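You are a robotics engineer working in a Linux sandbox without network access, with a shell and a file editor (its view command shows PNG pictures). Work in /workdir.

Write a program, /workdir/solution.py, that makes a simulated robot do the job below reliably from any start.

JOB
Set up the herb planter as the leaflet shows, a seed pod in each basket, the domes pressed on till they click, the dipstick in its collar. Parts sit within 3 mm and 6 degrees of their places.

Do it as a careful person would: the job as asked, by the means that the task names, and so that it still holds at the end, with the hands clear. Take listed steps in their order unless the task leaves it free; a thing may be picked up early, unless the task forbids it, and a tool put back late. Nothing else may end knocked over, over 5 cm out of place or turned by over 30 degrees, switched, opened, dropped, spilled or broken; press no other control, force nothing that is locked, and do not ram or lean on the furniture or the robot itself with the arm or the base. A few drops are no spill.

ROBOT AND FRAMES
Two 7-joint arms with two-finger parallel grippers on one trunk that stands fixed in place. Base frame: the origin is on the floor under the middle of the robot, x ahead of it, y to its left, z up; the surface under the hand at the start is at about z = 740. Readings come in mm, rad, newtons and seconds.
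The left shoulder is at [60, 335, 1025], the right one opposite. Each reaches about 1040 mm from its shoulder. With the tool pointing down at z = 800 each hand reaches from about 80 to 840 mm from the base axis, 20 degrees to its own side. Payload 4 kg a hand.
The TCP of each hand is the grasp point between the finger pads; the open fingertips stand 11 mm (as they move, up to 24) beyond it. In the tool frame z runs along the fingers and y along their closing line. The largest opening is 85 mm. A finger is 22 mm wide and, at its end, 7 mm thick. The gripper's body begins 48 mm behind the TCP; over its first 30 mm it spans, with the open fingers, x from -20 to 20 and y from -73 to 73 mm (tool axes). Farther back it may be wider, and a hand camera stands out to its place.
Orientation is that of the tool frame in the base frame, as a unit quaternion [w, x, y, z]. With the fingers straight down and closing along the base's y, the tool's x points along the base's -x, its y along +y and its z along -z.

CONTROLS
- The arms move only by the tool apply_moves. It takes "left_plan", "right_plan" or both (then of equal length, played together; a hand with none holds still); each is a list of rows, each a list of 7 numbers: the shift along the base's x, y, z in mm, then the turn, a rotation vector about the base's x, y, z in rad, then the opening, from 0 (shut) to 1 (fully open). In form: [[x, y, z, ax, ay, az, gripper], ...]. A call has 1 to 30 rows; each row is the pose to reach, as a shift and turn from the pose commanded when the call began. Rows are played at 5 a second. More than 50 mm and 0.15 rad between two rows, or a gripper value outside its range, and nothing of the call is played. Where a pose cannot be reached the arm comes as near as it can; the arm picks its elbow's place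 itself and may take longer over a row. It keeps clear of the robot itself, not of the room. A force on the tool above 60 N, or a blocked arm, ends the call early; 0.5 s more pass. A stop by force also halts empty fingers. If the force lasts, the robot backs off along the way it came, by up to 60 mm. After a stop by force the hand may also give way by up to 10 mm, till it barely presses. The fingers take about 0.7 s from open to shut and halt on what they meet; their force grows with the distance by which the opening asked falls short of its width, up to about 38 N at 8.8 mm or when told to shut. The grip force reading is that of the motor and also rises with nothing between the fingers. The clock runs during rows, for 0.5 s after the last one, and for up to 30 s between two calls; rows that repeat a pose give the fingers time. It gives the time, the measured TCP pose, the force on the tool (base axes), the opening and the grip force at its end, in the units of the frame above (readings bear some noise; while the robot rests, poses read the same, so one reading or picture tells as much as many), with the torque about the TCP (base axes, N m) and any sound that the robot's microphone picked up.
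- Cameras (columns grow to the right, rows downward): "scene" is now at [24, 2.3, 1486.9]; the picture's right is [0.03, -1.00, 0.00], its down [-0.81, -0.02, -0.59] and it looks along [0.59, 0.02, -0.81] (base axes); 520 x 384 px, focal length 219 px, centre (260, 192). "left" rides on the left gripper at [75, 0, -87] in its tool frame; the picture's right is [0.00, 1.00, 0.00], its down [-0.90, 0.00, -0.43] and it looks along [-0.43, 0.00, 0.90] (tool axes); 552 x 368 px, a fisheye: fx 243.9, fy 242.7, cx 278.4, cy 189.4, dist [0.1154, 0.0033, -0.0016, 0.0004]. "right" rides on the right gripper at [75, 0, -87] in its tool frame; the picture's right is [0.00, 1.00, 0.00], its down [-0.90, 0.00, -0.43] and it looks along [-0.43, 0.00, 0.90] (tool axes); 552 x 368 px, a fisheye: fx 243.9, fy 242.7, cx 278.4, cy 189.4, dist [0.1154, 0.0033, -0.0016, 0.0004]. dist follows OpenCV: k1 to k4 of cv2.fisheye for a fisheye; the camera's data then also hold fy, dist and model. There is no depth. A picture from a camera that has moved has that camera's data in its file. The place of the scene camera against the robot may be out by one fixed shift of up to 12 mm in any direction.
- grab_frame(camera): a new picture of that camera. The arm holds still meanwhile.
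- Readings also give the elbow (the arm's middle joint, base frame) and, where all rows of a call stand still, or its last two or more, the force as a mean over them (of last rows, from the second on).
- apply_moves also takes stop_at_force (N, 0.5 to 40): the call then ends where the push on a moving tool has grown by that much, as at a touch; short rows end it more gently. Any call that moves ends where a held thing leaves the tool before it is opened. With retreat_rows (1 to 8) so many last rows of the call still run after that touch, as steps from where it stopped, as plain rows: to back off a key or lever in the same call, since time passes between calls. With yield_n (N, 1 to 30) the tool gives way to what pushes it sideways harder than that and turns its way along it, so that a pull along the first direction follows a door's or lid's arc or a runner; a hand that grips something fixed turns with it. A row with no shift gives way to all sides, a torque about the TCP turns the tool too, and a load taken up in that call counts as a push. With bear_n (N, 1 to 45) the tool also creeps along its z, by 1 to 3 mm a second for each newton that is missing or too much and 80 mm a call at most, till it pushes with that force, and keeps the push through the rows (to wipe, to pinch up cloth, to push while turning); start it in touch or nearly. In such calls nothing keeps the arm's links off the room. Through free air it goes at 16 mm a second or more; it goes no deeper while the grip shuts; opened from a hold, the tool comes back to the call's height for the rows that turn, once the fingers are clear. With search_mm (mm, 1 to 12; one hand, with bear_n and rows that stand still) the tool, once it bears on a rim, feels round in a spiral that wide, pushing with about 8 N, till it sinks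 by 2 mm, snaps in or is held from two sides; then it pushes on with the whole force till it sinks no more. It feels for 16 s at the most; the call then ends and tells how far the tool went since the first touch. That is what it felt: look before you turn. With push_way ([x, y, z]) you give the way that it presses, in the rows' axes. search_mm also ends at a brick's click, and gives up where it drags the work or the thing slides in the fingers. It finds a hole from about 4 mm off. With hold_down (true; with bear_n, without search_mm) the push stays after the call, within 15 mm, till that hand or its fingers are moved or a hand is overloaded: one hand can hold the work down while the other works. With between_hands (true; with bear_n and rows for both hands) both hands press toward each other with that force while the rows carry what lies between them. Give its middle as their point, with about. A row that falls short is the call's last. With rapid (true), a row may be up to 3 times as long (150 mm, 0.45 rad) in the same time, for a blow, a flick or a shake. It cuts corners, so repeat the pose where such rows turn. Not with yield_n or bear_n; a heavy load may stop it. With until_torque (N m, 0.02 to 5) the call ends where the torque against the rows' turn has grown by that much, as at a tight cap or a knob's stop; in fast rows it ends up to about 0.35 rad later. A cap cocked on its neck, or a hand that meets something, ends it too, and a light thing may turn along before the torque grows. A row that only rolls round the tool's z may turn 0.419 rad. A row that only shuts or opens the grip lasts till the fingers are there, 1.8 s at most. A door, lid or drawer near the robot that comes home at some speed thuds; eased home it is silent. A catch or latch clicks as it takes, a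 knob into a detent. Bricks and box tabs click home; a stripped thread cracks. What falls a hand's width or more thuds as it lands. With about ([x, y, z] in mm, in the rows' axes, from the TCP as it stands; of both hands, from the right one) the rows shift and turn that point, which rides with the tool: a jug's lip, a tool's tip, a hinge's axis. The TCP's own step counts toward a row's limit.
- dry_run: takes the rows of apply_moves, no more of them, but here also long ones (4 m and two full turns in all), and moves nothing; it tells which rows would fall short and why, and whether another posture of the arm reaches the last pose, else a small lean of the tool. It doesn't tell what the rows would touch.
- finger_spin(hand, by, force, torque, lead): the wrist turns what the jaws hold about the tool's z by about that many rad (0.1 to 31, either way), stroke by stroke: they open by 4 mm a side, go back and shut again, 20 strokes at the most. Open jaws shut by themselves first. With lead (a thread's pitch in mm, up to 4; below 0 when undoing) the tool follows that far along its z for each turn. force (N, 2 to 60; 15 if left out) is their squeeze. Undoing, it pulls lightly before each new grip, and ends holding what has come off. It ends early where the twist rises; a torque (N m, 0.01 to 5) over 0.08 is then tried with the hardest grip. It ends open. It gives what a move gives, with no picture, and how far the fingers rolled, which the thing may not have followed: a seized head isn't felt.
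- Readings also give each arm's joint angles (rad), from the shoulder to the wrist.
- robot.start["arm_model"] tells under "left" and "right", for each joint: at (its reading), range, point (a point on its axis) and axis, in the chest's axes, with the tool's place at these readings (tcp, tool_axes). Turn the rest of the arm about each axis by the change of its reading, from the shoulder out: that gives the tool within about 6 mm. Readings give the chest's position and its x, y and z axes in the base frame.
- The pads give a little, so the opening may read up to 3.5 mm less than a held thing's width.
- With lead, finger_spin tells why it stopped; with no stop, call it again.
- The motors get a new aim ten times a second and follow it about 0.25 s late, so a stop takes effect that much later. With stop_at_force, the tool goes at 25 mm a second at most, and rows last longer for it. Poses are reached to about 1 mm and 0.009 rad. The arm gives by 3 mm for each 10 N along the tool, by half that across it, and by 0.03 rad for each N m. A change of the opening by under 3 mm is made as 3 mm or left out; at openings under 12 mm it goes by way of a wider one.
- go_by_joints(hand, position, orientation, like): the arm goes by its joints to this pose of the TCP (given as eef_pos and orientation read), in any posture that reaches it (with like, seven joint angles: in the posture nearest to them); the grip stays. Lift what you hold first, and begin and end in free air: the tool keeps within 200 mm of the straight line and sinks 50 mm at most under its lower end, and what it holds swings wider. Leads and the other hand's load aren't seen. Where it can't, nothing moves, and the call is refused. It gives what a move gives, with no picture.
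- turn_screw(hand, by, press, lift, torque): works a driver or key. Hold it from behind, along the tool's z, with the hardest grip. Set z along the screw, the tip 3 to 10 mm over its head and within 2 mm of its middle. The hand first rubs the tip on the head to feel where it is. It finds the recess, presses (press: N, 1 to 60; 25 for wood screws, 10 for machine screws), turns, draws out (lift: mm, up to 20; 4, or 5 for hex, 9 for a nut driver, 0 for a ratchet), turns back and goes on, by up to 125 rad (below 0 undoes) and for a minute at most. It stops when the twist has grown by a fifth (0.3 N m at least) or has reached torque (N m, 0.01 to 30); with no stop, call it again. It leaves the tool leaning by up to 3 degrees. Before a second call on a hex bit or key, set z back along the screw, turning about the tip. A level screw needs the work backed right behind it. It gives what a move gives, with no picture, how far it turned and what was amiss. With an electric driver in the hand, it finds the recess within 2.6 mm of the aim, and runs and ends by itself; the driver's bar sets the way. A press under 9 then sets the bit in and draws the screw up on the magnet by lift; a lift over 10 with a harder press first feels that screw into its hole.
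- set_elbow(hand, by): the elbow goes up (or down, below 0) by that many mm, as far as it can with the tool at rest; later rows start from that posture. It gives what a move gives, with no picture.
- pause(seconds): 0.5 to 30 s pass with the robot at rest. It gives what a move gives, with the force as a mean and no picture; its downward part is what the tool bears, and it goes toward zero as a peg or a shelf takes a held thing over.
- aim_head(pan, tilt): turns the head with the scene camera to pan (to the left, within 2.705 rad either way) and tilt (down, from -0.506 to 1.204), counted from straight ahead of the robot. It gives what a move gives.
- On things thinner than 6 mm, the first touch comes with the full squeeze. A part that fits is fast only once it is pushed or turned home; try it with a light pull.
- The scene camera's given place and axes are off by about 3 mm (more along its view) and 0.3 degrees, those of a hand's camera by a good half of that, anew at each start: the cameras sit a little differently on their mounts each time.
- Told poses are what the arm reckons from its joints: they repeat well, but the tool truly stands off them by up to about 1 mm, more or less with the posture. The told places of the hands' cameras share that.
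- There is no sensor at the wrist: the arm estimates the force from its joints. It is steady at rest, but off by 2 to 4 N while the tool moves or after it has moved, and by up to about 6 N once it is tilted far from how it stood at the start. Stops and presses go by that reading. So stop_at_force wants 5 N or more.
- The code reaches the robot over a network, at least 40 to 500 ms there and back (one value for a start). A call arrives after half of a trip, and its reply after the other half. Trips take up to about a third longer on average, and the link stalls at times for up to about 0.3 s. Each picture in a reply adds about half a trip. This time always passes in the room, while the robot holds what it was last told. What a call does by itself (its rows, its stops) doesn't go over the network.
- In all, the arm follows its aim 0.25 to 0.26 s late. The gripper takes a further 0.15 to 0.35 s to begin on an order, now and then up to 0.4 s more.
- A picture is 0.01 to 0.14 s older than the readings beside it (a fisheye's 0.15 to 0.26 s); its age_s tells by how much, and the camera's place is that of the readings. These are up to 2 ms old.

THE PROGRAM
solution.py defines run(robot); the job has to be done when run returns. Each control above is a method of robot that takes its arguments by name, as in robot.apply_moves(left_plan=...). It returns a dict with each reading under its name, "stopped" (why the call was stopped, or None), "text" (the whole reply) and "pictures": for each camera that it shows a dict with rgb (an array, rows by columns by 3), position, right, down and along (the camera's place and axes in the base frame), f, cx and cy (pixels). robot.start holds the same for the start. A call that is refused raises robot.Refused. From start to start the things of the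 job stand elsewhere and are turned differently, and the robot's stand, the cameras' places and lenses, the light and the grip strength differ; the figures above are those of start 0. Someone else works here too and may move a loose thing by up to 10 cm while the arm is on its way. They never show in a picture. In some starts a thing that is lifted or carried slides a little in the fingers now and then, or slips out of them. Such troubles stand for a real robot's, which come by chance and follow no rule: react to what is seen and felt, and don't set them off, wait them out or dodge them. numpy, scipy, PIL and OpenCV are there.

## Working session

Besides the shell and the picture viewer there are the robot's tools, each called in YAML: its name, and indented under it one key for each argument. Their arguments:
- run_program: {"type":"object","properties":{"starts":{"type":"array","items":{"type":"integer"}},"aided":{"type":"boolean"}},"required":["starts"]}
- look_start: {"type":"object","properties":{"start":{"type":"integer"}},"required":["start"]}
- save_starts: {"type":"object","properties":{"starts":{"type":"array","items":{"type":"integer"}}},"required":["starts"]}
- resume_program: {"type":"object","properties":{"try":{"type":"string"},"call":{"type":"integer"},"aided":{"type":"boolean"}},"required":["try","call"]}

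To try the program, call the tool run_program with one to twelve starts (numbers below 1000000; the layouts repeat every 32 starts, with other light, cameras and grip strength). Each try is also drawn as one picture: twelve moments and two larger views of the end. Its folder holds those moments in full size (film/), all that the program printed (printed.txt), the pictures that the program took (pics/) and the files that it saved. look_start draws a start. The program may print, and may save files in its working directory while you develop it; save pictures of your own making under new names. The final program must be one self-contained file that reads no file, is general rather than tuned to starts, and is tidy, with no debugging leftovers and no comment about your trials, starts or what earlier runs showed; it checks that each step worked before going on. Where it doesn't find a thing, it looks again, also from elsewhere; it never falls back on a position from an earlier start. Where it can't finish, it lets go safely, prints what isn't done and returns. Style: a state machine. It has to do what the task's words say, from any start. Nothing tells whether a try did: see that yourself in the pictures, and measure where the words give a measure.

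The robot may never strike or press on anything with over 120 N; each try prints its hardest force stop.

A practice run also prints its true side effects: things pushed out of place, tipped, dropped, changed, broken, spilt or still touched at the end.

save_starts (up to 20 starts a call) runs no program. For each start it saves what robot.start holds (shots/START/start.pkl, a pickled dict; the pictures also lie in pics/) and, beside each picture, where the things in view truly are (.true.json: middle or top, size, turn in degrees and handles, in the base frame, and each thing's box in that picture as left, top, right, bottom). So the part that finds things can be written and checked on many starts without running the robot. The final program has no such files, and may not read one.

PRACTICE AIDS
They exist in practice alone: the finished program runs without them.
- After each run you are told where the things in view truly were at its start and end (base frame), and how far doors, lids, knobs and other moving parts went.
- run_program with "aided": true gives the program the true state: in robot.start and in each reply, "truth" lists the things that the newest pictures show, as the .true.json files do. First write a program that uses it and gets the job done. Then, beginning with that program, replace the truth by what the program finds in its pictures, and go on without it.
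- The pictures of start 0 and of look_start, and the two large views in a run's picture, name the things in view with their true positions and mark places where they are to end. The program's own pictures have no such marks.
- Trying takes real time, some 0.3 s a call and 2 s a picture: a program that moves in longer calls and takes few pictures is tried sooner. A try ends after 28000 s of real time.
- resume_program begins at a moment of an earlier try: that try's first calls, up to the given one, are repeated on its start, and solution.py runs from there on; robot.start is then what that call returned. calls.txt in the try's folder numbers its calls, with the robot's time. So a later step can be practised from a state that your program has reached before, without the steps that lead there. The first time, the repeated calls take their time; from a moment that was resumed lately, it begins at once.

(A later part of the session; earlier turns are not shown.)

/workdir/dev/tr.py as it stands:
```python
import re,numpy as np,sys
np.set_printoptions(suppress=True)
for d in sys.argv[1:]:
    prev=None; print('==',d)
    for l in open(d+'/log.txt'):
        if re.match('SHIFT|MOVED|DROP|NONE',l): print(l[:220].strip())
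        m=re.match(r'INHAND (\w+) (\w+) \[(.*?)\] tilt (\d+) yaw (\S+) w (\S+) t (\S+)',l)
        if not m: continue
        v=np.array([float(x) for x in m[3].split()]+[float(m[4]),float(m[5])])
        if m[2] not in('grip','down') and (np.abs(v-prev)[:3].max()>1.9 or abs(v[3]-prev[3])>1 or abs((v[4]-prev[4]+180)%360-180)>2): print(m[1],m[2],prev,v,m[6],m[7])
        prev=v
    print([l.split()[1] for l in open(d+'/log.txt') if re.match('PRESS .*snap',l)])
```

run_program:
  starts: [7,8,9,10,11,12,13,14,15,35,37,38]
  aided: true

```text
start 7: the program ran to its end; ended at 311 s after 197 calls; force stops 0; side effects: none; picture: runs/007_start7/film.png
truly, at the start (base frame, mm): planter tank middle [513.0, 75.0, 775.0], turned -2.0 degrees; planter deck middle [789.0, 84.0, 758.0], turned -94.0 degrees; net basket middle [740.0, 477.0, 767.0], turned 111.0 degrees; peat seed pod middle [612.0, 207.0, 772.0], turned -86.0 degrees; net basket middle [684.0, 213.0, 767.0], turned -25.0 degrees; peat seed pod middle [511.0, 239.0, 772.0], turned -72.0 degrees; net basket middle [533.0, -65.0, 767.0], turned -26.0 degrees; peat seed pod middle [675.0, -360.0, 772.0], turned -78.0 degrees; net basket middle [670.0, -97.0, 767.0], turned -64.0 degrees; peat seed pod middle [878.0, -198.0, 772.0], turned -133.0 degrees; water dipstick middle [711.0, -273.0, 790.0], turned -88.0 degrees; seedling dome middle [764.0, 282.0, 758.0], turned 92.0 degrees; seedling dome middle [655.0, 446.0, 758.0], turned 175.0 degrees; seedling dome middle [784.0, -172.0, 758.0], turned 54.0 degrees; seedling dome middle [611.0, -196.0, 758.0], turned 34.0 degrees
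truly, at the end (base frame, mm): planter tank middle [505.0, 76.0, 775.0], turned -2.0 degrees; planter deck middle [505.0, 76.0, 819.0], turned 178.0 degrees; net basket middle [455.0, 78.0, 800.0], turned 60.0 degrees; peat seed pod middle [618.0, 72.0, 809.0], turned -95.0 degrees; net basket middle [618.0, 73.0, 800.0], turned 12.0 degrees; peat seed pod middle [390.0, 81.0, 809.0], turned -113.0 degrees; net basket middle [391.0, 80.0, 800.0], turned -14.0 degrees; peat seed pod middle [455.0, 78.0, 809.0], turned -105.0 degrees; net basket middle [554.0, 75.0, 800.0], turned -36.0 degrees; peat seed pod middle [555.0, 76.0, 809.0], turned -131.0 degrees; water dipstick middle [504.0, 76.0, 807.0], turned -48.0 degrees; seedling dome middle [618.0, 73.0, 837.0], turned 83.0 degrees; seedling dome middle [455.0, 78.0, 837.0], turned -145.0 degrees; seedling dome middle [554.0, 75.0, 837.0], turned 11.0 degrees; seedling dome middle [391.0, 80.0, 837.0], turned 104.0 degrees; dipstick holder middle [711.0, -273.0, 765.0], turned -88.0 degrees

start 8: the program ran to its end; ended at 314 s after 197 calls; force stops 0; side effects: none; picture: runs/007_start8/film.png
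truly, at the start (base frame, mm): planter tank middle [601.0, 48.0, 775.0], turned -86.0 degrees; planter deck middle [730.0, 50.0, 758.0], turned -90.0 degrees; net basket middle [491.0, 347.0, 767.0], turned -163.0 degrees; peat seed pod middle [756.0, 242.0, 772.0], turned 100.0 degrees; net basket middle [737.0, 326.0, 767.0], turned 8.0 degrees; peat seed pod middle [436.0, 151.0, 772.0], turned 68.0 degrees; net basket middle [493.0, -175.0, 767.0], turned 170.0 degrees; peat seed pod middle [811.0, 96.0, 772.0], turned -84.0 degrees; net basket middle [540.0, -290.0, 767.0], turned 163.0 degrees; peat seed pod middle [528.0, -408.0, 772.0], turned 132.0 degrees; water dipstick middle [740.0, -332.0, 790.0], turned -79.0 degrees; seedling dome middle [645.0, 412.0, 758.0], turned 19.0 degrees; seedling dome middle [625.0, 256.0, 758.0], turned -144.0 degrees; seedling dome middle [702.0, -196.0, 758.0], turned -35.0 degrees; seedling dome middle [620.0, -191.0, 758.0], turned 146.0 degrees; dipstick holder middle [740.0, -332.0, 765.0], turned -79.0 degrees
truly, at the end (base frame, mm): planter tank middle [602.0, 48.0, 775.0], turned -86.0 degrees; planter deck middle [603.0, 47.0, 819.0], turned -86.0 degrees; net basket middle [594.0, 161.0, 800.0], turned -169.0 degrees; peat seed pod middle [600.0, 97.0, 809.0], turned 78.0 degrees; net basket middle [599.0, 97.0, 800.0], turned -14.0 degrees; peat seed pod middle [594.0, 162.0, 809.0], turned 102.0 degrees; net basket middle [610.0, -66.0, 800.0], turned 167.0 degrees; peat seed pod middle [612.0, -65.0, 809.0], turned -99.0 degrees; net basket middle [607.0, -2.0, 800.0], turned 179.0 degrees; peat seed pod middle [608.0, -2.0, 809.0], turned 170.0 degrees; water dipstick middle [603.0, 47.0, 807.0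], turned -49.0 degrees; seedling dome middle [607.0, -2.0, 837.0], turned -21.0 degrees; seedling dome middle [594.0, 161.0, 837.0], turned -43.0 degrees; seedling dome middle [599.0, 97.0, 837.0], turned -15.0 degrees; seedling dome middle [610.0, -66.0, 837.0], turned 146.0 degrees; dipstick holder middle [740.0, -332.0, 765.0], turned -79.0 degrees

start 9: the program ran to its end; ended at 379 s after 201 calls; force stops 0; side effects: none; picture: runs/007_start9/film.png
truly, at the start (base frame, mm): planter tank middle [489.0, -43.0, 775.0], turned -155.0 degrees; planter deck middle [746.0, 23.0, 758.0], turned -87.0 degrees; net basket middle [670.0, 374.0, 767.0], turned -61.0 degrees; peat seed pod middle [462.0, 267.0, 772.0], turned 134.0 degrees; net basket middle [631.0, 143.0, 767.0], turned -163.0 degrees; peat seed pod middle [670.0, 209.0, 772.0], turned -24.0 degrees; net basket middle [485.0, -315.0, 767.0], turned -5.0 degrees; peat seed pod middle [683.0, -194.0, 772.0], turned -122.0 degrees; net basket middle [585.0, -506.0, 767.0], turned -93.0 degrees; peat seed pod middle [890.0, -328.0, 772.0], turned -83.0 degrees; water dipstick middle [740.0, -337.0, 790.0], turned -77.0 degrees; seedling dome middle [751.0, 248.0, 758.0], turned -144.0 degrees; seedling dome middle [767.0, 374.0, 758.0], turned 133.0 degrees; seedling dome middle [473.0, -201.0, 758.0], turned -136.0 degrees; seedling dome middle [826.0, -420.0, 758.0], turned 70.0 degrees; dipstick holder middle [740.0, -337.0, 765.0], turned -77.0 degrees
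truly, at the end (base frame, mm): planter tank middle [490.0, -43.0, 775.0], turned -155.0 degrees; planter deck middle [491.0, -44.0, 819.0], turned -155.0 degrees; net basket middle [537.0, -22.0, 800.0], turned -141.0 degrees; peat seed pod middle [389.0, -90.0, 809.0], turned 106.0 degrees; net basket middle [593.0, 5.0, 800.0], turned -150.0 degrees; peat seed pod middle [538.0, -23.0, 809.0], turned -93.0 degrees; net basket middle [388.0, -91.0, 800.0], turned 36.0 degrees; peat seed pod middle [593.0, 5.0, 809.0], turned -101.0 degrees; net basket middle [446.0, -65.0, 800.0], turned -40.0 degrees; peat seed pod middle [447.0, -64.0, 809.0], turned -21.0 degrees; water dipstick middle [491.0, -44.0, 807.0], turned -37.0 degrees; seedling dome middle [388.0, -91.0, 837.0], turned 145.0 degrees; seedling dome middle [537.0, -22.0, 837.0], turned 33.0 degrees; seedling dome middle [593.0, 5.0, 837.0], turned -136.0 degrees; seedling dome middle [446.0, -65.0, 837.0], turned 40.0 degrees; dipstick holder middle [740.0, -338.0, 765.0], turned -77.0 degrees

start 10: the program ran to its end; ended at 335 s after 203 calls; force stops 0; side effects: none; picture: runs/007_start10/film.png
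truly, at the start (base frame, mm): planter tank middle [470.0, -38.0, 775.0], turned 179.0 degrees; planter deck middle [765.0, 65.0, 758.0], turned -95.0 degrees; net basket middle [455.0, 72.0, 767.0], turned -115.0 degrees; peat seed pod middle [384.0, 136.0, 772.0], turned -128.0 degrees; net basket middle [504.0, 242.0, 767.0], turned 38.0 degrees; peat seed pod middle [602.0, 68.0, 772.0], turned -160.0 degrees; net basket middle [798.0, -426.0, 767.0], turned -68.0 degrees; peat seed pod middle [482.0, -142.0, 772.0], turned 112.0 degrees; net basket middle [621.0, -176.0, 767.0], turned -2.0 degrees; peat seed pod middle [557.0, -481.0, 772.0], turned 175.0 degrees; water dipstick middle [798.0, -298.0, 790.0], turned -123.0 degrees; seedling dome middle [757.0, 324.0, 758.0], turned 56.0 degrees; seedling dome middle [627.0, 384.0, 758.0], turned 176.0 degrees; seedling dome middle [737.0, -140.0, 758.0], turned -157.0 degrees; seedling dome middle [402.0, -187.0, 758.0], turned 52.0 degrees; dipstick holder middle [798.0, -298.0, 765.0], turned -123.0 degrees
truly, at the end (base frame, mm): planter tank middle [470.0, -39.0, 775.0], turned 179.0 degrees; planter deck middle [471.0, -40.0, 819.0], turned 179.0 degrees; net basket middle [357.0, -38.0, 800.0], turned -127.0 degrees; peat seed pod middle [521.0, -41.0, 809.0], turned -37.0 degrees; net basket middle [521.0, -41.0, 800.0], turned -43.0 degrees; peat seed pod middle [586.0, -41.0, 809.0], turned 149.0 degrees; net basket middle [421.0, -39.0, 800.0], turned -97.0 degrees; peat seed pod middle [357.0, -39.0, 809.0], turned 165.0 degrees; net basket middle [586.0, -42.0, 800.0], turned -7.0 degrees; peat seed pod middle [420.0, -40.0, 809.0], turned 146.0 degrees; water dipstick middle [471.0,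 -39.0, 807.0], turned -92.0 degrees; seedling dome middle [521.0, -41.0, 837.0], turned 86.0 degrees; seedling dome middle [421.0, -39.0, 837.0], turned -154.0 degrees; seedling dome middle [586.0, -42.0, 837.0], turned -96.0 degrees; seedling dome middle [357.0, -38.0, 837.0], turned 96.0 degrees; dipstick holder middle [799.0, -299.0, 765.0], turned -123.0 degrees

start 11: the program crashed; ended at 71 s after 45 calls; force stops 0; side effects: none; picture: runs/007_start11/film.png
truly, at the start (base frame, mm): planter tank middle [457.0, -123.0, 775.0], turned 45.0 degrees; planter deck middle [693.0, -38.0, 758.0], turned -87.0 degrees; net basket middle [684.0, 318.0, 767.0], turned 27.0 degrees; peat seed pod middle [701.0, 205.0, 772.0], turned 3.0 degrees; net basket middle [420.0, 77.0, 767.0], turned 173.0 degrees; peat seed pod middle [607.0, 159.0, 772.0], turned 44.0 degrees; net basket middle [578.0, -316.0, 767.0], turned -158.0 degrees; peat seed pod middle [843.0, -480.0, 772.0], turned 167.0 degrees; net basket middle [699.0, -486.0, 767.0], turned -79.0 degrees; peat seed pod middle [759.0, -265.0, 772.0], turned 105.0 degrees; water dipstick middle [621.0, -405.0, 790.0], turned -71.0 degrees; seedling dome middle [438.0, 203.0, 758.0], turned -120.0 degrees; seedling dome middle [878.0, 191.0, 758.0], turned -116.0 degrees; seedling dome middle [444.0, -444.0, 758.0], turned -36.0 degrees; seedling dome middle [872.0, -402.0, 758.0], turned 105.0 degrees; dipstick holder middle [621.0, -405.0, 765.0], turned -71.0 degrees
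truly, at the end (base frame, mm): 
Traceback (most recent call last):
  File "solution.py", line 196, in run
    if not cycle(name,min(l,key=lambda t:np.linalg.norm(t['centre'][:2]-slot(u,z)()[:2])),slot(u,z)): pass
           ~~~~~^^^^^^^^^^^^^^^^^^^^^^^^^^^^^^^^^^^^^^^^^^^^^^^^^^^^^^^^^^^^^^^^^^^^^^^^^^^^^^^^^^^^
  File "solution.py", line 175, in cycle
    b.go(h,b.p[h]+[0,0,45]); t=b.near(name,gc); print('PLACED',name,np.round(np.array(t['centre'][:2])-g[:2],1),t['foot_top_z'],t['tilt'])
                               ~~~~~~^^^^^^^^^
  File "solution.py", line 104, in near
    def near(s,name,p): return min(s.things(name),key=lambda t:np.linalg.norm(np.array(t['centre'])[:len(p)]-p))
                               ~~~^^^^^^^^^^^^^^^^^^^^^^^^^^^^^^^^^^^^^^^^^^^^^^^^^^^^^^^^^^^^^^^^^^^^^^^^^^^^^^
ValueError: min() iterable argument is empty

start 12: the program crashed; ended at 230 s after 126 calls; force stops 0; side effects: none; picture: runs/007_start12/film.png
truly, at the start (base frame, mm): planter tank middle [639.0, 48.0, 775.0], turned -93.0 degrees; planter deck middle [771.0, 63.0, 758.0], turned -89.0 degrees; net basket middle [551.0, 375.0, 767.0], turned 48.0 degrees; peat seed pod middle [780.0, 352.0, 772.0], turned 56.0 degrees; net basket middle [636.0, 411.0, 767.0], turned -13.0 degrees; peat seed pod middle [703.0, 252.0, 772.0], turned -148.0 degrees; net basket middle [826.0, -372.0, 767.0], turned 174.0 degrees; peat seed pod middle [492.0, -38.0, 772.0], turned 176.0 degrees; net basket middle [643.0, -193.0, 767.0], turned 103.0 degrees; peat seed pod middle [744.0, -179.0, 772.0], turned -106.0 degrees; water dipstick middle [683.0, -373.0, 790.0], turned -80.0 degrees; seedling dome middle [512.0, 32.0, 758.0], turned -17.0 degrees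; seedling dome middle [529.0, 160.0, 758.0], turned -4.0 degrees; seedling dome middle [786.0, -248.0, 758.0], turned 42.0 degrees; seedling dome middle [567.0, -343.0, 758.0], turned 170.0 degrees; dipstick holder middle [683.0, -373.0, 765.0], turned -80.0 degrees
truly, at the end (base frame, mm): planter tank middle [639.0, 48.0, 775.0], turned -93.0 degrees; planter deck middle [640.0, 48.0, 819.0], turned -93.0 degrees; net basket middle [645.0, 162.0, 800.0], turned 38.0 degrees; peat seed pod middle [642.0, 98.0, 809.0], turned 24.0 degrees; net basket middle [642.0, 98.0, 800.0], turned -43.0 degrees; peat seed pod middle [646.0, 161.0, 809.0], turned -160.0 degrees; net basket middle [636.0, -2.0, 800.0], turned -147.0 degrees; peat seed pod middle [634.0, -65.0, 809.0], turned 157.0 degrees; net basket middle [634.0, -65.0, 800.0], turned 108.0 degrees; peat seed pod middle [636.0, -1.0, 809.0], turned -95.0 degrees; water dipstick middle [668.0, -190.0, 748.0], turned -21.0 degrees; seedling dome middle [512.0, 32.0, 758.0], turned -17.0 degrees; seedling dome middle [529.0, 160.0, 758.0], turned -4.0 degrees; seedling dome middle [786.0, -248.0, 758.0], turned 42.0 degrees; seedling dome middle [567.0, -343.0, 758.0], turned 170.0 degrees; leaflet middle [973.0, 73.0, 873.0], turned -82.0 degrees
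Traceback (most recent call last):
  File "solution.py", line 196, in run
    if not cycle(name,min(l,key=lambda t:np.linalg.norm(t['centre'][:2]-slot(u,z)()[:2])),slot(u,z)): pass
           ~~~~~^^^^^^^^^^^^^^^^^^^^^^^^^^^^^^^^^^^^^^^^^^^^^^^^^^^^^^^^^^^^^^^^^^^^^^^^^^^^^^^^^^^^
  File "solution.py", line 167, in cycle
    print('DROPPED',name,t); b.r.pause(seconds=2); b.last=robot.grab_frame(camera='scene'); print('DROPPED2',b.near(name,np.array(t['centre']))); b.shot(h,'drop%d'%b.last['clock']); b.last=robot.grab_frame(camera='scene'); return False
                                                                                                                                                                    ~~~~~~^^^^^^^^^
KeyError: 'clock'

start 13: the program ran to its end; ended at 381 s after 202 calls; force stops 0; side effects: none; picture: runs/007_start13/film.png
truly, at the start (base frame, mm): planter tank middle [514.0, -79.0, 775.0], turned 104.0 degrees; planter deck middle [678.0, -141.0, 758.0], turned -93.0 degrees; net basket middle [439.0, 132.0, 767.0], turned 67.0 degrees; peat seed pod middle [769.0, 107.0, 772.0], turned 7.0 degrees; net basket middle [689.0, 56.0, 767.0], turned -78.0 degrees; peat seed pod middle [682.0, 276.0, 772.0], turned 96.0 degrees; net basket middle [411.0, -317.0, 767.0], turned -19.0 degrees; peat seed pod middle [790.0, -425.0, 772.0], turned 100.0 degrees; net basket middle [440.0, -431.0, 767.0], turned -169.0 degrees; peat seed pod middle [621.0, -485.0, 772.0], turned 35.0 degrees; water dipstick middle [637.0, -367.0, 790.0], turned -98.0 degrees; seedling dome middle [764.0, 315.0, 758.0], turned -63.0 degrees; seedling dome middle [596.0, 186.0, 758.0], turned 126.0 degrees; seedling dome middle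 [718.0, -569.0, 758.0], turned -43.0 degrees; seedling dome middle [549.0, -397.0, 758.0], turned -2.0 degrees; dipstick holder middle [637.0, -367.0, 765.0], turned -98.0 degrees
truly, at the end (base frame, mm): planter tank middle [514.0, -79.0, 775.0], turned 104.0 degrees; planter deck middle [514.0, -79.0, 819.0], turned -76.0 degrees; net basket middle [486.0, 31.0, 800.0], turned 75.0 degrees; peat seed pod middle [485.0, 32.0, 809.0], turned -6.0 degrees; net basket middle [502.0, -31.0, 800.0], turned -113.0 degrees; peat seed pod middle [500.0, -30.0, 809.0], turned 55.0 degrees; net basket middle [540.0, -190.0, 800.0], turned -44.0 degrees; peat seed pod middle [527.0, -127.0, 809.0], turned 136.0 degrees; net basket middle [527.0, -128.0, 800.0], turned -155.0 degrees; peat seed pod middle [541.0, -189.0, 809.0], turned 71.0 degrees; water dipstick middle [514.0, -79.0, 807.0], turned -58.0 degrees; seedling dome middle [502.0, -31.0, 837.0], turned -103.0 degrees; seedling dome middle [486.0, 31.0, 837.0], turned 113.0 degrees; seedling dome middle [527.0, -128.0, 837.0], turned 17.0 degrees; seedling dome middle [540.0, -190.0, 837.0], turned 20.0 degrees; dipstick holder middle [637.0, -367.0, 765.0], turned -98.0 degrees

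start 14: the program ran to its end; ended at 312 s after 204 calls; force stops 0; side effects: none; picture: runs/007_start14/film.png
truly, at the start (base frame, mm): planter tank middle [593.0, 48.0, 775.0], turned -89.0 degrees; planter deck middle [729.0, 42.0, 758.0], turned -85.0 degrees; net basket middle [392.0, 363.0, 767.0], turned -66.0 degrees; peat seed pod middle [570.0, 246.0, 772.0], turned -111.0 degrees; net basket middle [420.0, 257.0, 767.0], turned 163.0 degrees; peat seed pod middle [498.0, 142.0, 772.0], turned 5.0 degrees; net basket middle [665.0, -253.0, 767.0], turned 96.0 degrees; peat seed pod middle [492.0, 71.0, 772.0], turned -79.0 degrees; net basket middle [870.0, -196.0, 767.0], turned -70.0 degrees; peat seed pod middle [518.0, -279.0, 772.0], turned -145.0 degrees; water dipstick middle [715.0, -373.0, 790.0], turned -93.0 degrees; seedling dome middle [691.0, 273.0, 758.0], turned -66.0 degrees; seedling dome middle [586.0, 315.0, 758.0], turned -178.0 degrees; seedling dome middle [585.0, -385.0, 758.0], turned 174.0 degrees; seedling dome middle [484.0, -180.0, 758.0], turned -176.0 degrees
truly, at the end (base frame, mm): planter tank middle [595.0, 49.0, 775.0], turned -89.0 degrees; planter deck middle [596.0, 49.0, 819.0], turned -89.0 degrees; net basket middle [594.0, 100.0, 800.0], turned -48.0 degrees; peat seed pod middle [594.0, 163.0, 809.0], turned -23.0 degrees; net basket middle [593.0, 164.0, 800.0], turned -176.0 degrees; peat seed pod middle [594.0, 100.0, 809.0], turned -112.0 degrees; net basket middle [597.0, -65.0, 800.0], turned 105.0 degrees; peat seed pod middle [597.0, -65.0, 809.0], turned -79.0 degrees; net basket middle [596.0, -1.0, 800.0], turned -9.0 degrees; peat seed pod middle [597.0,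 -2.0, 809.0], turned -119.0 degrees; water dipstick middle [596.0, 49.0, 807.0], turned -49.0 degrees; seedling dome middle [593.0, 164.0, 837.0], turned -95.0 degrees; seedling dome middle [594.0, 100.0, 837.0], turned 171.0 degrees; seedling dome middle [596.0, -1.0, 837.0], turned -152.0 degrees; seedling dome middle [597.0, -65.0, 837.0], turned -177.0 degrees; dipstick holder middle [715.0, -373.0, 765.0], turned -93.0 degrees

start 15: the program ran to its end; ended at 354 s after 208 calls; force stops 0; side effects: none; picture: runs/007_start15/film.png
truly, at the start (base frame, mm): planter tank middle [629.0, 22.0, 775.0], turned 87.0 degrees; planter deck middle [788.0, 76.0, 758.0], turned -77.0 degrees; net basket middle [686.0, 353.0, 767.0], turned 69.0 degrees; peat seed pod middle [531.0, -26.0, 772.0], turned 7.0 degrees; net basket middle [493.0, 153.0, 767.0], turned -96.0 degrees; peat seed pod middle [475.0, 352.0, 772.0], turned 108.0 degrees; net basket middle [494.0, -95.0, 767.0], turned -162.0 degrees; peat seed pod middle [627.0, -416.0, 772.0], turned -103.0 degrees; net basket middle [440.0, -173.0, 767.0], turned 84.0 degrees; peat seed pod middle [750.0, -248.0, 772.0], turned -93.0 degrees; water dipstick middle [735.0, -361.0, 790.0], turned -92.0 degrees; seedling dome middle [769.0, 316.0, 758.0], turned -59.0 degrees; seedling dome middle [661.0, 496.0, 758.0], turned 112.0 degrees; seedling dome middle [580.0, -208.0, 758.0], turned -160.0 degrees; seedling dome middle [860.0, -278.0, 758.0], turned 41.0 degrees
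truly, at the end (base frame, mm): planter tank middle [630.0, 22.0, 775.0], turned 87.0 degrees; planter deck middle [631.0, 22.0, 819.0], turned -93.0 degrees; net basket middle [632.0, 72.0, 800.0], turned 48.0 degrees; peat seed pod middle [636.0, 135.0, 809.0], turned 79.0 degrees; net basket middle [636.0, 135.0, 800.0], turned -82.0 degrees; peat seed pod middle [633.0, 72.0, 809.0], turned 93.0 degrees; net basket middle [624.0, -92.0, 800.0], turned -176.0 degrees; peat seed pod middle [627.0, -28.0, 809.0], turned -83.0 degrees; net basket middle [628.0, -27.0, 800.0], turned 62.0 degrees; peat seed pod middle [625.0, -92.0, 809.0], turned -74.0 degrees; water dipstick middle [631.0, 22.0, 807.0], turned -49.0 degrees; seedling dome middle [636.0, 135.0, 837.0], turned -67.0 degrees; seedling dome middle [628.0, -27.0, 837.0], turned 61.0 degrees; seedling dome middle [624.0, -92.0, 837.0], turned -109.0 degrees; seedling dome middle [632.0, 72.0, 837.0], turned 91.0 degrees; dipstick holder middle [735.0, -361.0, 765.0], turned -92.0 degrees

start 35: the program crashed; ended at 58 s after 47 calls; force stops 0; side effects: none; picture: runs/007_start35/film.png
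truly, at the start (base frame, mm): planter tank middle [595.0, 0.0, 775.0], turned -90.0 degrees; planter deck middle [750.0, 22.0, 758.0], turned 101.0 degrees; net basket middle [465.0, -12.0, 767.0], turned 102.0 degrees; peat seed pod middle [718.0, 369.0, 772.0], turned -28.0 degrees; net basket middle [474.0, 168.0, 767.0], turned -172.0 degrees; peat seed pod middle [427.0, 54.0, 772.0], turned -40.0 degrees; net basket middle [410.0, -306.0, 767.0], turned 120.0 degrees; peat seed pod middle [835.0, -211.0, 772.0], turned -115.0 degrees; net basket middle [827.0, -408.0, 767.0], turned -5.0 degrees; peat seed pod middle [514.0, -209.0, 772.0], turned -168.0 degrees; water dipstick middle [586.0, -275.0, 790.0], turned -115.0 degrees; seedling dome middle [783.0, 375.0, 758.0], turned -99.0 degrees; seedling dome middle [729.0, 238.0, 758.0], turned -179.0 degrees; seedling dome middle [743.0, -184.0, 758.0], turned -137.0 degrees; seedling dome middle [721.0, -292.0, 758.0], turned -129.0 degrees
truly, at the end (base frame, mm): planter tank middle [595.0, 0.0, 775.0], turned -90.0 degrees; planter deck middle [595.0, 0.0, 819.0], turned 90.0 degrees; net basket middle [465.0, -12.0, 767.0], turned 102.0 degrees; peat seed pod middle [718.0, 369.0, 772.0], turned -28.0 degrees; net basket middle [474.0, 168.0, 767.0], turned -172.0 degrees; peat seed pod middle [427.0, 54.0, 772.0], turned -40.0 degrees; net basket middle [410.0, -306.0, 767.0], turned 120.0 degrees; peat seed pod middle [835.0, -211.0, 772.0], turned -115.0 degrees; net basket middle [827.0, -408.0, 767.0], turned -5.0 degrees; peat seed pod middle [514.0, -209.0, 772.0], turned -168.0 degrees; water dipstick middle [586.0, -275.0, 790.0], turned -115.0 degrees; seedling dome middle [783.0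, 375.0, 758.0], turned -99.0 degrees; seedling dome middle [729.0, 238.0, 758.0], turned -179.0 degrees; seedling dome middle [743.0, -184.0, 758.0], turned -137.0 degrees; seedling dome middle [721.0, -292.0, 758.0], turned -129.0 degrees; dipstick holder middle [586.0, -275.0, 765.0], turned -115.0 degrees
Traceback (most recent call last):
  File "solution.py", line 196, in run
    if not cycle(name,min(l,key=lambda t:np.linalg.norm(t['centre'][:2]-slot(u,z)()[:2])),slot(u,z)): pass
           ~~~~~^^^^^^^^^^^^^^^^^^^^^^^^^^^^^^^^^^^^^^^^^^^^^^^^^^^^^^^^^^^^^^^^^^^^^^^^^^^^^^^^^^^^
  File "solution.py", line 167, in cycle
    print('DROPPED',name,t); b.r.pause(seconds=2); b.last=robot.grab_frame(camera='scene'); print('DROPPED2',b.near(name,np.array(t['centre']))); b.shot(h,'drop%d'%b.last['clock']); b.last=robot.grab_frame(camera='scene'); return False
                                                                                                                                                                    ~~~~~~^^^^^^^^^
KeyError: 'clock'

start 37: the program ran to its end; ended at 353 s after 199 calls; force stops 0; side effects: none; picture: runs/007_start37/film.png
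truly, at the start (base frame, mm): planter tank middle [519.0, 101.0, 775.0], turned -109.0 degrees; planter deck middle [713.0, 50.0, 758.0], turned 75.0 degrees; net basket middle [768.0, 332.0, 767.0], turned -54.0 degrees; peat seed pod middle [569.0, 310.0, 772.0], turned 95.0 degrees; net basket middle [682.0, 309.0, 767.0], turned -79.0 degrees; peat seed pod middle [654.0, 513.0, 772.0], turned -65.0 degrees; net basket middle [450.0, -207.0, 767.0], turned -158.0 degrees; peat seed pod middle [519.0, -112.0, 772.0], turned -13.0 degrees; net basket middle [709.0, -224.0, 767.0], turned 120.0 degrees; peat seed pod middle [829.0, -236.0, 772.0], turned -113.0 degrees; water dipstick middle [644.0, -323.0, 790.0], turned -77.0 degrees; seedling dome middle [731.0, 449.0, 758.0], turned -166.0 degrees; seedling dome middle [462.0, 369.0, 758.0], turned 157.0 degrees; seedling dome middle [766.0, -315.0, 758.0], turned 8.0 degrees; seedling dome middle [624.0, -187.0, 758.0], turned -2.0 degrees
truly, at the end (base frame, mm): planter tank middle [520.0, 101.0, 775.0], turned -109.0 degrees; planter deck middle [520.0, 101.0, 819.0], turned 71.0 degrees; net basket middle [538.0, 148.0, 800.0], turned -75.0 degrees; peat seed pod middle [556.0, 208.0, 809.0], turned 168.0 degrees; net basket middle [557.0, 208.0, 800.0], turned -85.0 degrees; peat seed pod middle [537.0, 147.0, 809.0], turned -119.0 degrees; net basket middle [484.0, -6.0, 800.0], turned -146.0 degrees; peat seed pod middle [484.0, -5.0, 809.0], turned 19.0 degrees; net basket middle [504.0, 53.0, 800.0], turned 157.0 degrees; peat seed pod middle [503.0, 54.0, 809.0], turned -72.0 degrees; water dipstick middle [521.0, 101.0, 807.0], turned -38.0 degrees; seedling dome middle [538.0, 148.0,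 837.0], turned 133.0 degrees; seedling dome middle [557.0, 208.0, 837.0], turned 157.0 degrees; seedling dome middle [504.0, 53.0, 837.0], turned 47.0 degrees; seedling dome middle [484.0, -6.0, 837.0], turned 17.0 degrees; dipstick holder middle [644.0, -323.0, 765.0], turned -77.0 degrees

start 38: the program ran to its end; ended at 339 s after 208 calls; force stops 0; side effects: none; picture: runs/007_start38/film.png
truly, at the start (base frame, mm): planter tank middle [600.0, -78.0, 775.0], turned -95.0 degrees; planter deck middle [735.0, -94.0, 758.0], turned -90.0 degrees; net basket middle [461.0, 100.0, 767.0], turned -147.0 degrees; peat seed pod middle [444.0, -43.0, 772.0], turned 130.0 degrees; net basket middle [700.0, 132.0, 767.0], turned 84.0 degrees; peat seed pod middle [421.0, 214.0, 772.0], turned 112.0 degrees; net basket middle [635.0, -294.0, 767.0], turned 117.0 degrees; peat seed pod middle [461.0, -504.0, 772.0], turned -21.0 degrees; net basket middle [436.0, -118.0, 767.0], turned 48.0 degrees; peat seed pod middle [564.0, -267.0, 772.0], turned 94.0 degrees; water dipstick middle [649.0, -453.0, 790.0], turned -118.0 degrees; seedling dome middle [585.0, 234.0, 758.0], turned 17.0 degrees; seedling dome middle [897.0, 217.0, 758.0], turned 161.0 degrees; seedling dome middle [555.0, -369.0, 758.0], turned -15.0 degrees; seedling dome middle [461.0, -266.0, 758.0], turned -4.0 degrees; dipstick holder middle [649.0, -453.0, 765.0], turned -118.0 degrees
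truly, at the end (base frame, mm): planter tank middle [601.0, -78.0, 775.0], turned -95.0 degrees; planter deck middle [602.0, -78.0, 819.0], turned -95.0 degrees; net basket middle [597.0, -127.0, 800.0], turned -145.0 degrees; peat seed pod middle [612.0, 34.0, 809.0], turned 118.0 degrees; net basket middle [612.0, 35.0, 800.0], turned 74.0 degrees; peat seed pod middle [605.0, -29.0, 809.0], turned 120.0 degrees; net basket middle [591.0, -192.0, 800.0], turned 94.0 degrees; peat seed pod middle [597.0, -128.0, 809.0], turned 17.0 degrees; net basket middle [606.0, -28.0, 800.0], turned 24.0 degrees; peat seed pod middle [591.0, -193.0, 809.0], turned 14.0 degrees; water dipstick middle [601.0, -79.0, 807.0], turned -77.0 degrees; seedling dome middle [612.0, 35.0, 837.0], turned 15.0 degrees; seedling dome middle [597.0, -127.0, 837.0], turned 99.0 degrees; seedling dome middle [606.0, -28.0, 837.0], turned 4.0 degrees; seedling dome middle [591.0, -192.0, 838.0], turned -15.0 degrees; dipstick holder middle [650.0, -453.0, 765.0], turned -118.0 degrees
```

```bash
cd /workdir; python3 dev/tr.py runs/007_*
```

```text
== runs/007_start10
SHIFT seedling dome [712.0, -102.0, 758.0] -155.0 tcp [ 733. -145.  815.] t 228.2
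MOVED dome [ 737. -140.  759.] {'name': 'seedling dome', 'centre': [712.0, -102.0, 758.0], 'size': [45.0, 43.0, 37.0], 'yaw': -155.0, 'tilt': 0, 'foot_top_z': [740.0, 777.0]}
SHIFT seedling dome [707.0, -95.0, 758.0] -155.0 tcp [ 733. -145.  930.] t 229.4
MOVED dome [ 712. -102.  759.] {'name': 'seedling dome', 'centre': [707.0, -95.0, 758.0], 'size': [45.0, 43.0, 37.0], 'yaw': -155.0, 'tilt': 0, 'foot_top_z': [740.0, 777.0]}
['38', '38', '38', '38']
== runs/007_start11
deck carry [  8.6   0.6 -25.    0.  -90. ] [  6.7   4.5 -24.7   0.  -62. ] 26.0 40.6
[]
== runs/007_start12
basket pre [  7.5   0.  -30.3   0.   53. ] [  6.7   0.5 -29.8   1.   48. ] 48.8 72.5
pod lift [  6.7   0.7 -32.6   1.   97. ] [  6.7  -0.1 -30.9   4.   97. ] 27.9 163.2
pod carry [  6.7  -0.1 -30.9   4.   97. ] [  7.6   0.6 -29.8   6.   98. ] 27.9 164.8
water carry [   6.8   -0.1  -52.1    0.  -110. ] [-206.6 -107.3 -211.7   85.   -91. ] 15.6 227.0
DROPPED water {'name': 'water dipstick', 'centre': [668.0, -190.0, 748.0], 'size': [22.0, 22.0, 91.0], 'yaw': -21.0, 'tilt': 85, 'foot_top_z': [730.0, 766.0]}
DROPPED2 {'name': 'water dipstick', 'centre': [668.0, -190.0, 748.0], 'size': [22.0, 22.0, 91.0], 'yaw': -21.0, 'tilt': 85, 'foot_top_z': [730.0, 766.0]}
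[]
== runs/007_start13
basket lift [  7.6   1.2 -27.3   0.  -99. ] [   8.4    0.9  -27.5    0.  -102. ] 47.5 73.5
SHIFT net basket [709.0, 112.0, 767.0] -79.0 tcp [685.  62. 842.] t 91.4
MOVED basket [689.  56. 784.] {'name': 'net basket', 'centre': [709.0, 112.0, 767.0], 'size': [49.0, 47.0, 55.0], 'yaw': -79.0, 'tilt': 0, 'foot_top_z': [740.0, 795.0]}
['38', '38', '38', '38']
== runs/007_start14
dome pre [  6.7   0.5 -12.3   0.  134. ] [  6.5   0.8 -12.3   0.  138. ] 43.5 296.6
['38', '38', '38', '38']
== runs/007_start15
SHIFT net basket [441.0, -122.0, 768.0] 82.0 tcp [ 439. -180.  842.] t 105.2
MOVED basket [ 440. -173.  784.] {'name': 'net basket', 'centre': [441.0, -122.0, 768.0], 'size': [49.0, 47.0, 55.0], 'yaw': 82.0, 'tilt': 0, 'foot_top_z': [740.0, 795.0]}
SHIFT net basket [441.0, -108.0, 767.0] 81.0 tcp [ 439. -180.  930.] t 106.3
MOVED basket [ 441. -122.  784.] {'name': 'net basket', 'centre': [441.0, -108.0, 767.0], 'size': [49.0, 47.0, 55.0], 'yaw': 81.0, 'tilt': 0, 'foot_top_z': [740.0, 795.0]}
['38', '38', '38', '38']
== runs/007_start35
basket lift [ 112.5   -1.2 -256.2    0.    40. ] [ 104.    -4.8 -252.2    0.    40. ] 43.2 52.7
basket carry [ 104.    -4.8 -252.2    0.    40. ] [  96.9   30.5 -249.7    0.    60. ] 43.2 55.0
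DROPPED basket {'name': 'net basket', 'centre': [410.0, -306.0, 767.0], 'size': [49.0, 47.0, 55.0], 'yaw': 120.0, 'tilt': 0, 'foot_top_z': [740.0, 795.0]}
DROPPED2 {'name': 'net basket', 'centre': [410.0, -306.0, 767.0], 'size': [49.0, 47.0, 55.0], 'yaw': 120.0, 'tilt': 0, 'foot_top_z': [740.0, 795.0]}
[]
== runs/007_start37
['38', '38', '38', '38']
== runs/007_start38
SHIFT net basket [476.0, 48.0, 767.0] -145.0 tcp [458. 107. 842.] t 97.4
MOVED basket [461. 100. 784.] {'name': 'net basket', 'centre': [476.0, 48.0, 767.0], 'size': [49.0, 47.0, 55.0], 'yaw': -145.0, 'tilt': 0, 'foot_top_z': [740.0, 795.0]}
SHIFT net basket [489.0, 4.0, 767.0] -144.0 tcp [458. 107. 930.] t 99.1
MOVED basket [476.  48. 784.] {'name': 'net basket', 'centre': [489.0, 4.0, 767.0], 'size': [49.0, 47.0, 55.0], 'yaw': -144.0, 'tilt': 0, 'foot_top_z': [740.0, 795.0]}
pod pre [  6.5  -0.  -33.1   0.   34. ] [  7.5  -0.  -33.1   1.   31. ] 28.1 155.5
pod lift [   7.1   -0.   -31.9    0.  -168. ] [   6.6   -1.   -31.6    3.  -170. ] 28.1 172.9
['38', '38']
== runs/007_start7
deck carry [  8.3  -1.  -24.6   0.  -90. ] [  7.5  -0.3 -26.9   1.  -87. ] 26.0 29.0
basket pre [  7.5  -0.  -29.6   0.   74. ] [  5.6  -0.5 -30.1   2.   72. ] 46.8 44.2
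SHIFT planter deck [512.0, 78.0, 824.0] 179.0 tcp [622.  81. 835.] t 46.4
basket pre [  6.6   0.4 -30.2   0.  -96. ] [  6.2   0.2 -29.6   1.  -99. ] 48.5 63.3
SHIFT planter tank [505.0, 76.0, 775.0] -2.0 tcp [561.  69. 889.] t 86.2
SHIFT planter deck [504.0, 79.0, 824.0] 179.0 tcp [561.  69. 889.] t 86.2
SHIFT net basket [618.0, 78.0, 805.0] 13.0 tcp [561.  69. 889.] t 86.2
SHIFT net basket [390.0, 82.0, 805.0] -12.0 tcp [561.  69. 889.] t 86.2
SHIFT planter deck [504.0, 76.0, 819.0] 178.0 tcp [391.  88. 857.] t 136.5
SHIFT net basket [454.0, 76.0, 800.0] 60.0 tcp [391.  88. 857.] t 136.5
SHIFT peat seed pod [618.0, 71.0, 809.0] -95.0 tcp [391.  88. 857.] t 136.5
SHIFT net basket [618.0, 71.0, 800.0] 12.0 tcp [391.  88. 857.] t 136.5
SHIFT net basket [554.0, 73.0, 800.0] -36.0 tcp [391.  88. 857.] t 136.5
['38', '38', '38', '38']
== runs/007_start8
['38', '38', '38', '38']
== runs/007_start9
['38', '38', '38', '38']
```

```bash
cd /workdir/runs; f(){ grep -v "extra {'left_mean" $1/log.txt | sed 's/np.float64//g;s/np.int64//g;s/stopped in row.*got/STOP/;s/None \[\]//' | cut -c1-230; }; f 007_start11 | sed -n '8,34p'; echo; f 007_start35 | awk '/choose right \[ 410/{f=1} f{print; n++} n>14{exit}'; echo; f 007_start38 | grep -E "^(PRESS|PLACED dome|heard)"; f 007_start12 | tail -9
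```

```text
move right [ 480. -330. 1050.] -> [501.7, -350.2, 1025.3] F [1.4, -1.4, 1.4] w 85.3 0.0 t 10.3 
  rebase [ 20.8 -20.7 -24.9] , tilt: [-0.079, 0.93]
  extra {'right hand out of reach, approached as far as the arm can': 'row 1 (row 1: joint 6, 7 at its end (1 is at the shoulder); short by 3.0 mm and 0.122 rad)'}
move right [ 480. -330. 1050.] -> [500.8, -350.7, 1025.1] F [1.8, -0.3, 1.7] w 85.3 0.0 t 11.5 
  rebase [ 19.6 -21.3 -25.3] , tilt: [-0.079, 0.93]
  extra {'right hand out of reach, approached as far as the arm can': 'row 1 (row 1: joint 6, 7 at its end (1 is at the shoulder); short by 3.0 mm and 0.122 rad)'}
move right [ 480. -330. 1050.] -> [499.6, -351.3, 1024.7] F [0.9, -0.8, 2.3] w 85.3 0.1 t 12.5 
move left [ 480.  480. 1000.] -> [480.7, 479.8, 1000.5] F [-0.7, 0.2, -0.5] w 85.3 0.0 t 14.2 
  rebase [ 18.5 127.6  23.8] , tilt: [-0.079, 0.93]
  extra {'right hand out of reach, approached as far as the arm can': 'row 1 (row 1: joint 6, 7 at its end (1 is at the shoulder); short by 10.0 mm and 0.122 rad)'}
move right [ 480. -480. 1000.] -> [498.5, -352.4, 1023.8] F [1.4, 0.3, 3.1] w 85.3 0.2 t 15.3 
  rebase [ 18.4 126.7  22.9] , tilt: [-0.079, 0.93]
  extra {'right hand out of reach, approached as far as the arm can': 'row 1 (row 1: joint 6, 7 at its end (1 is at the shoulder); short by 10.0 mm and 0.122 rad)'}
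move right [ 480. -480. 1000.] -> [498.4, -353.3, 1022.9] F [1.2, -0.4, 3.0] w 85.3 0.1 t 16.3 
  rebase [ 17.5 125.4  23. ] , tilt: [-0.079, 0.93]
  extra {'right hand out of reach, approached as far as the arm can': 'row 1 (row 1: joint 6, 7 at its end (1 is at the shoulder); short by 10.0 mm and 0.122 rad)'}
move right [ 480. -480. 1000.] -> [497.5, -354.6, 1023.0] F [2.0, -0.2, 2.4] w 85.3 0.1 t 17.4 
16
  rebase [ 16.4 124.5  22.3] , tilt: [0.0, 0.901]
  extra {'right hand out of reach, approached as far as the arm can': 'row 1 (row 1: joint 6, 7 at its end (1 is at the shoulder); short by 9.0 mm and 0.122 rad)'}
move right [ 480. -480. 1000.] -> [496.4, -355.5, 1022.3] F [2.5, -0.8, 2.5] w 85.3 0.1 t 20.5 
  rebase [ 15.8 123.1  22. ] , tilt: [0.0, 0.901]
  extra {'right hand out of reach, approached as far as the arm can': 'row 1 (row 1: joint 6, 7 at its end (1 is at the shoulder); short by 9.0 mm and 0.122 rad)'}
move right [ 480. -480. 1000.] -> [495.8, -356.9, 1022.0] F [1.9, -0.3, 2.1] w 85.3 0.1 t 21.7 
  rebase [ 15.1 122.1  22.1] , tilt: [0.0, 0.901]
  extra {'right hand out of reach, approached as far as the arm can': 'row 1 (row 1: joint 6, 7 at its end (1 is at the shoulder); short by 9.0 mm and 0.122 rad)'}
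move right [ 480. -480. 1000.] -> [495.1, -357.9, 1022.1] F [1.9, 0.1, 1.4] w 85.3 0.0 t 22.7 


PLACED dome [ 0.2 -0.6] [819.0, 856.0] 0
PRESS 38 None [-9.9, 3.9, 38.1] [611.1, 34.1, 878.0] snap eard: snap
PRESSED dome [0.2 0.4] [818.0, 855.0] 0
PLACED dome [5.8 4.6] [816.0, 868.0] 16
PRESS 38 None [-7.9, -2.2, 38.4] [597.6, -186.6, 884.6] None 
PRESS 45 None [-9.8, -2.8, 44.6] [597.9, -186.5, 884.5] None 
PRESSED dome [-0.2 -1.4] [819.0, 856.0] 0
PLACED dome [-0.4  0.2] [819.0, 856.0] 0
PRESS 38 None [-7.2, -1.9, 38.5] [606.1, -27.5, 878.4] None 
PRESS 45 None [-9.5, -3.2, 45.2] [606.4, -27.4, 878.4] None 
PRESSED dome [-0.4  0.2] [818.0, 855.0] 0
PLACED dome [0.4 0.8] [819.0, 856.0] 0
PRESS 38 None [-8.1, 5.8, 37.5] [598.3, -127.8, 878.0] snap eard: snap
PRESSED dome [0.4 0.8] [818.0, 855.0] 0
move right [ 676.5 -376.8  960. ] -> [677.1, -377.3, 960.1] F [1.7, 0.9, -1.3] w 22.0 21.8 t 223.4 
INHAND water lift [  6.8  -0.1 -52.1] tilt 0 yaw -110 w 22.0 t 223.4 J [-0.733, 0.723, -0.845, 1.489, 0.309, 0.705, 0.478]
choose right [640.  48. 847.] ((10.120526261015561), (70), (4.918509456330824))
  extra {'heard': 'thud', 'stopped in row 6 (right hand)': 'the held thing left the tool; the commanded pose is now the measured one'}
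move right [637.4  41.  960. ] -> [654.4, -133.8, 960.1] F [-0.1, 1.3, -1.1] w 15.6 0.1 t 225.4 stopped in row 6 (right hand): the held thing left the tool; the commanded pose is now the measured one []
move right [637.4  41.  960. ] -> [637.8, 40.8, 959.7] F [-0.1, 1.7, 0.4] w 15.6 0.0 t 227.0 
INHAND water carry [-206.6 -107.3 -211.7] tilt 85 yaw -91 w 15.6 t 227.0 J [0.012, 0.885, -0.878, 1.189, 0.41, 0.878, 0.501]
DROPPED water {'name': 'water dipstick', 'centre': [668.0, -190.0, 748.0], 'size': [22.0, 22.0, 91.0], 'yaw': -21.0, 'tilt': 85, 'foot_top_z': [730.0, 766.0]}
DROPPED2 {'name': 'water dipstick', 'centre': [668.0, -190.0, 748.0], 'size': [22.0, 22.0, 91.0], 'yaw': -21.0, 'tilt': 85, 'foot_top_z': [730.0, 766.0]}
```

```bash
cd /workdir/runs; f(){ grep -v "extra {'left_mean force': \[[^]]*\], 'right_mean force': \[[^]]*\]}" $1/log.txt | sed 's/np.float64//g;s/np.int64//g;s/stopped in row.*got/STOP/;s/None \[\]//' | cut -c1-200; }; f 007_start11 | head -7;  f 007_start35 | head -9; echo;  f 007_start38 | grep -E -A3 "^INHAND dome (pre|down)" | grep -v -E "^(TEXT|  rebase)" | sed -n '7,26p' | cut -c1-150; grep -c "out of reach" 007*/log.txt 006*/printed.txt | tr '\n' ' '
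```

```text
move left [ 495.8  255.7 1038.2] -> [496.2, 255.8, 1038.1] F [0.4, 2.5, -1.8] w 85.3 0.0 t 3.1 
move left [ 480.  330. 1050.] -> [480.1, 329.9, 1050.4] F [0.2, 1.6, 0.1] w 85.3 0.1 t 6.3 
  rebase [ 4.4  -6.1  -6.85] , tilt: [-0.079, 0.93]
  extra {'right hand out of reach, approached as far as the arm can': 'row 9 (row 9: joint 6, 7 at its end (1 is at the shoulder); short by 4.0 mm and 0.157 rad)'}
move right [ 497.4 -343.9 1032. ] -> [501.8, -350.0, 1025.2] F [0.7, -1.4, 1.2] w 85.3 0.0 t 9.2 
  rebase [ 21.7 -20.2 -24.7] , tilt: [-0.079, 0.93]
  extra {'right hand out of reach, approached as far as the arm can': 'row 1 (row 1: joint 6, 7 at its end (1 is at the shoulder); short by 3.0 mm and 0.122 rad)'}
move left [ 478.6  295.  1047. ] -> [478.5, 295.3, 1047.5] F [-0.5, -0.5, 1.2] w 85.3 0.0 t 3.1 
move left [ 480.  330. 1050.] -> [479.5, 330.6, 1049.7] F [-0.7, -1.6, 0.1] w 85.3 0.0 t 6.0 
  rebase [-3.85 -5.15 -0.45] , tilt: [0.051, 0.916]
  extra {'right hand out of reach, approached as far as the arm can': 'row 12 (row 12: joint 6, 7 at its end (1 is at the shoulder); short by 7.0 mm and 0.07 rad)'}
move right [ 399.2 -446.8 1057.2] -> [395.3, -452.0, 1056.7] F [-2.2, -0.3, -1.1] w 85.3 0.0 t 12.2 
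  rebase [ -85.9 -122.2    6.1] , tilt: [0.051, 0.916]
  extra {'right hand out of reach, approached as far as the arm can': 'row 1 (row 1: joint 6, 7 at its end (1 is at the shoulder); short by 13.0 mm and 0.14 rad)'}
move right [ 480. -330. 1050.] -> [394.1, -452.2, 1056.1] F [-1.7, -1.0, -1.2] w 85.3 0.0 t 12.9 
  rebase [ -85.9 -122.2    6.1] , tilt: [0.051, 0.916]

--
INHAND dome pre [  6.6   0.3 -11.4] tilt 0 yaw -73 w 43.2 t 260.6 J [-0.281, 0.627, -0.463, 1.866, -0.333, 0.349, 1.112]
  extra {'STOP"}
move right [ 587.1 -194.1  848.3] -> [587.2, -194.3, 857.4] F [0.4, 0.9, -1.1] w 43.2 15.3 t 262.1 STOP []
INHAND dome down [  6.5   0.5 -11.4] tilt 4 yaw -73 w 43.2 t 262.1 J [-0.279, 0.651, -0.466, 1.876, -0.326, 0.312, 1.117]
STOP
move right [ 587.2 -194.3  857.4] -> [587.2, -194.3, 857.5] F [0.5, 0.8, -1.0] w 55.4 0.1 t 263.5 
--
INHAND dome pre [  5.6   0.1 -12.4] tilt 0 yaw -55 w 45.2 t 287.4 J [0.147, 0.705, -0.304, 1.635, -0.318, 0.44, 0.967]
move right [601.5 -33.  848.3] -> [602.0, -32.5, 850.6] F [0.7, 2.7, 2.0] w 45.2 24.6 t 288.8 
INHAND dome down [  5.4  -0.3 -12.6] tilt 0 yaw -55 w 45.2 t 288.8 J [0.138, 0.74, -0.319, 1.653, -0.318, 0.389, 0.984]
move right [602.  -32.5 850.6] -> [602.1, -32.5, 848.6] F [-2.1, 2.7, -1.1] w 55.1 0.2 t 290.2 
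move right [602.  -32.5 895.6] -> [602.1, -32.8, 893.7] F [-0.8, 3.8, -1.6] w 55.1 0.0 t 290.9 
--
INHAND dome pre [  8.6  -0.4 -10.2] tilt 1 yaw 172 w 43.9 t 320.6 J [0.421, 0.876, -0.206, 1.244, -0.365, 0.717, 1.11]
  extra {'STOP"}
move left [ 596.2 -119.2  848.3] -> [596.0, -118.8, 855.5] F [1.3, -1.3, 1.1] w 44.6 25.2 t 322.3 STOP []
INHAND dome down [  9.4   0.4 -10.5] tilt 2 yaw 172 w 44.6 t 322.3 J [0.417, 0.895, -0.215, 1.257, -0.365, 0.684, 1.122]
STOP
move left [ 596.  -118.8  855.5] -> [596.1, -118.6, 855.8] F [1.2, -1.2, 1.1] w 55.4 0.1 t 323.6 
007_start10/log.txt:0 007_start11/log.txt:20 007_start12/log.txt:0 007_start13/log.txt:0 007_start14/log.txt:0 007_start15/log.txt:0 007_start35/log.txt:25 007_start37/log.txt:0 007_start38/log.txt:0 007_start7/log.txt:0 007_start8/log.txt:0 007_start9/log.txt:0 006_start1/printed.txt:0 006_start2/printed.txt:0 006_start3/printed.txt:0 006_start4/printed.txt:7 006_start5/printed.txt:0 006_start6/printed.txt:0 
```

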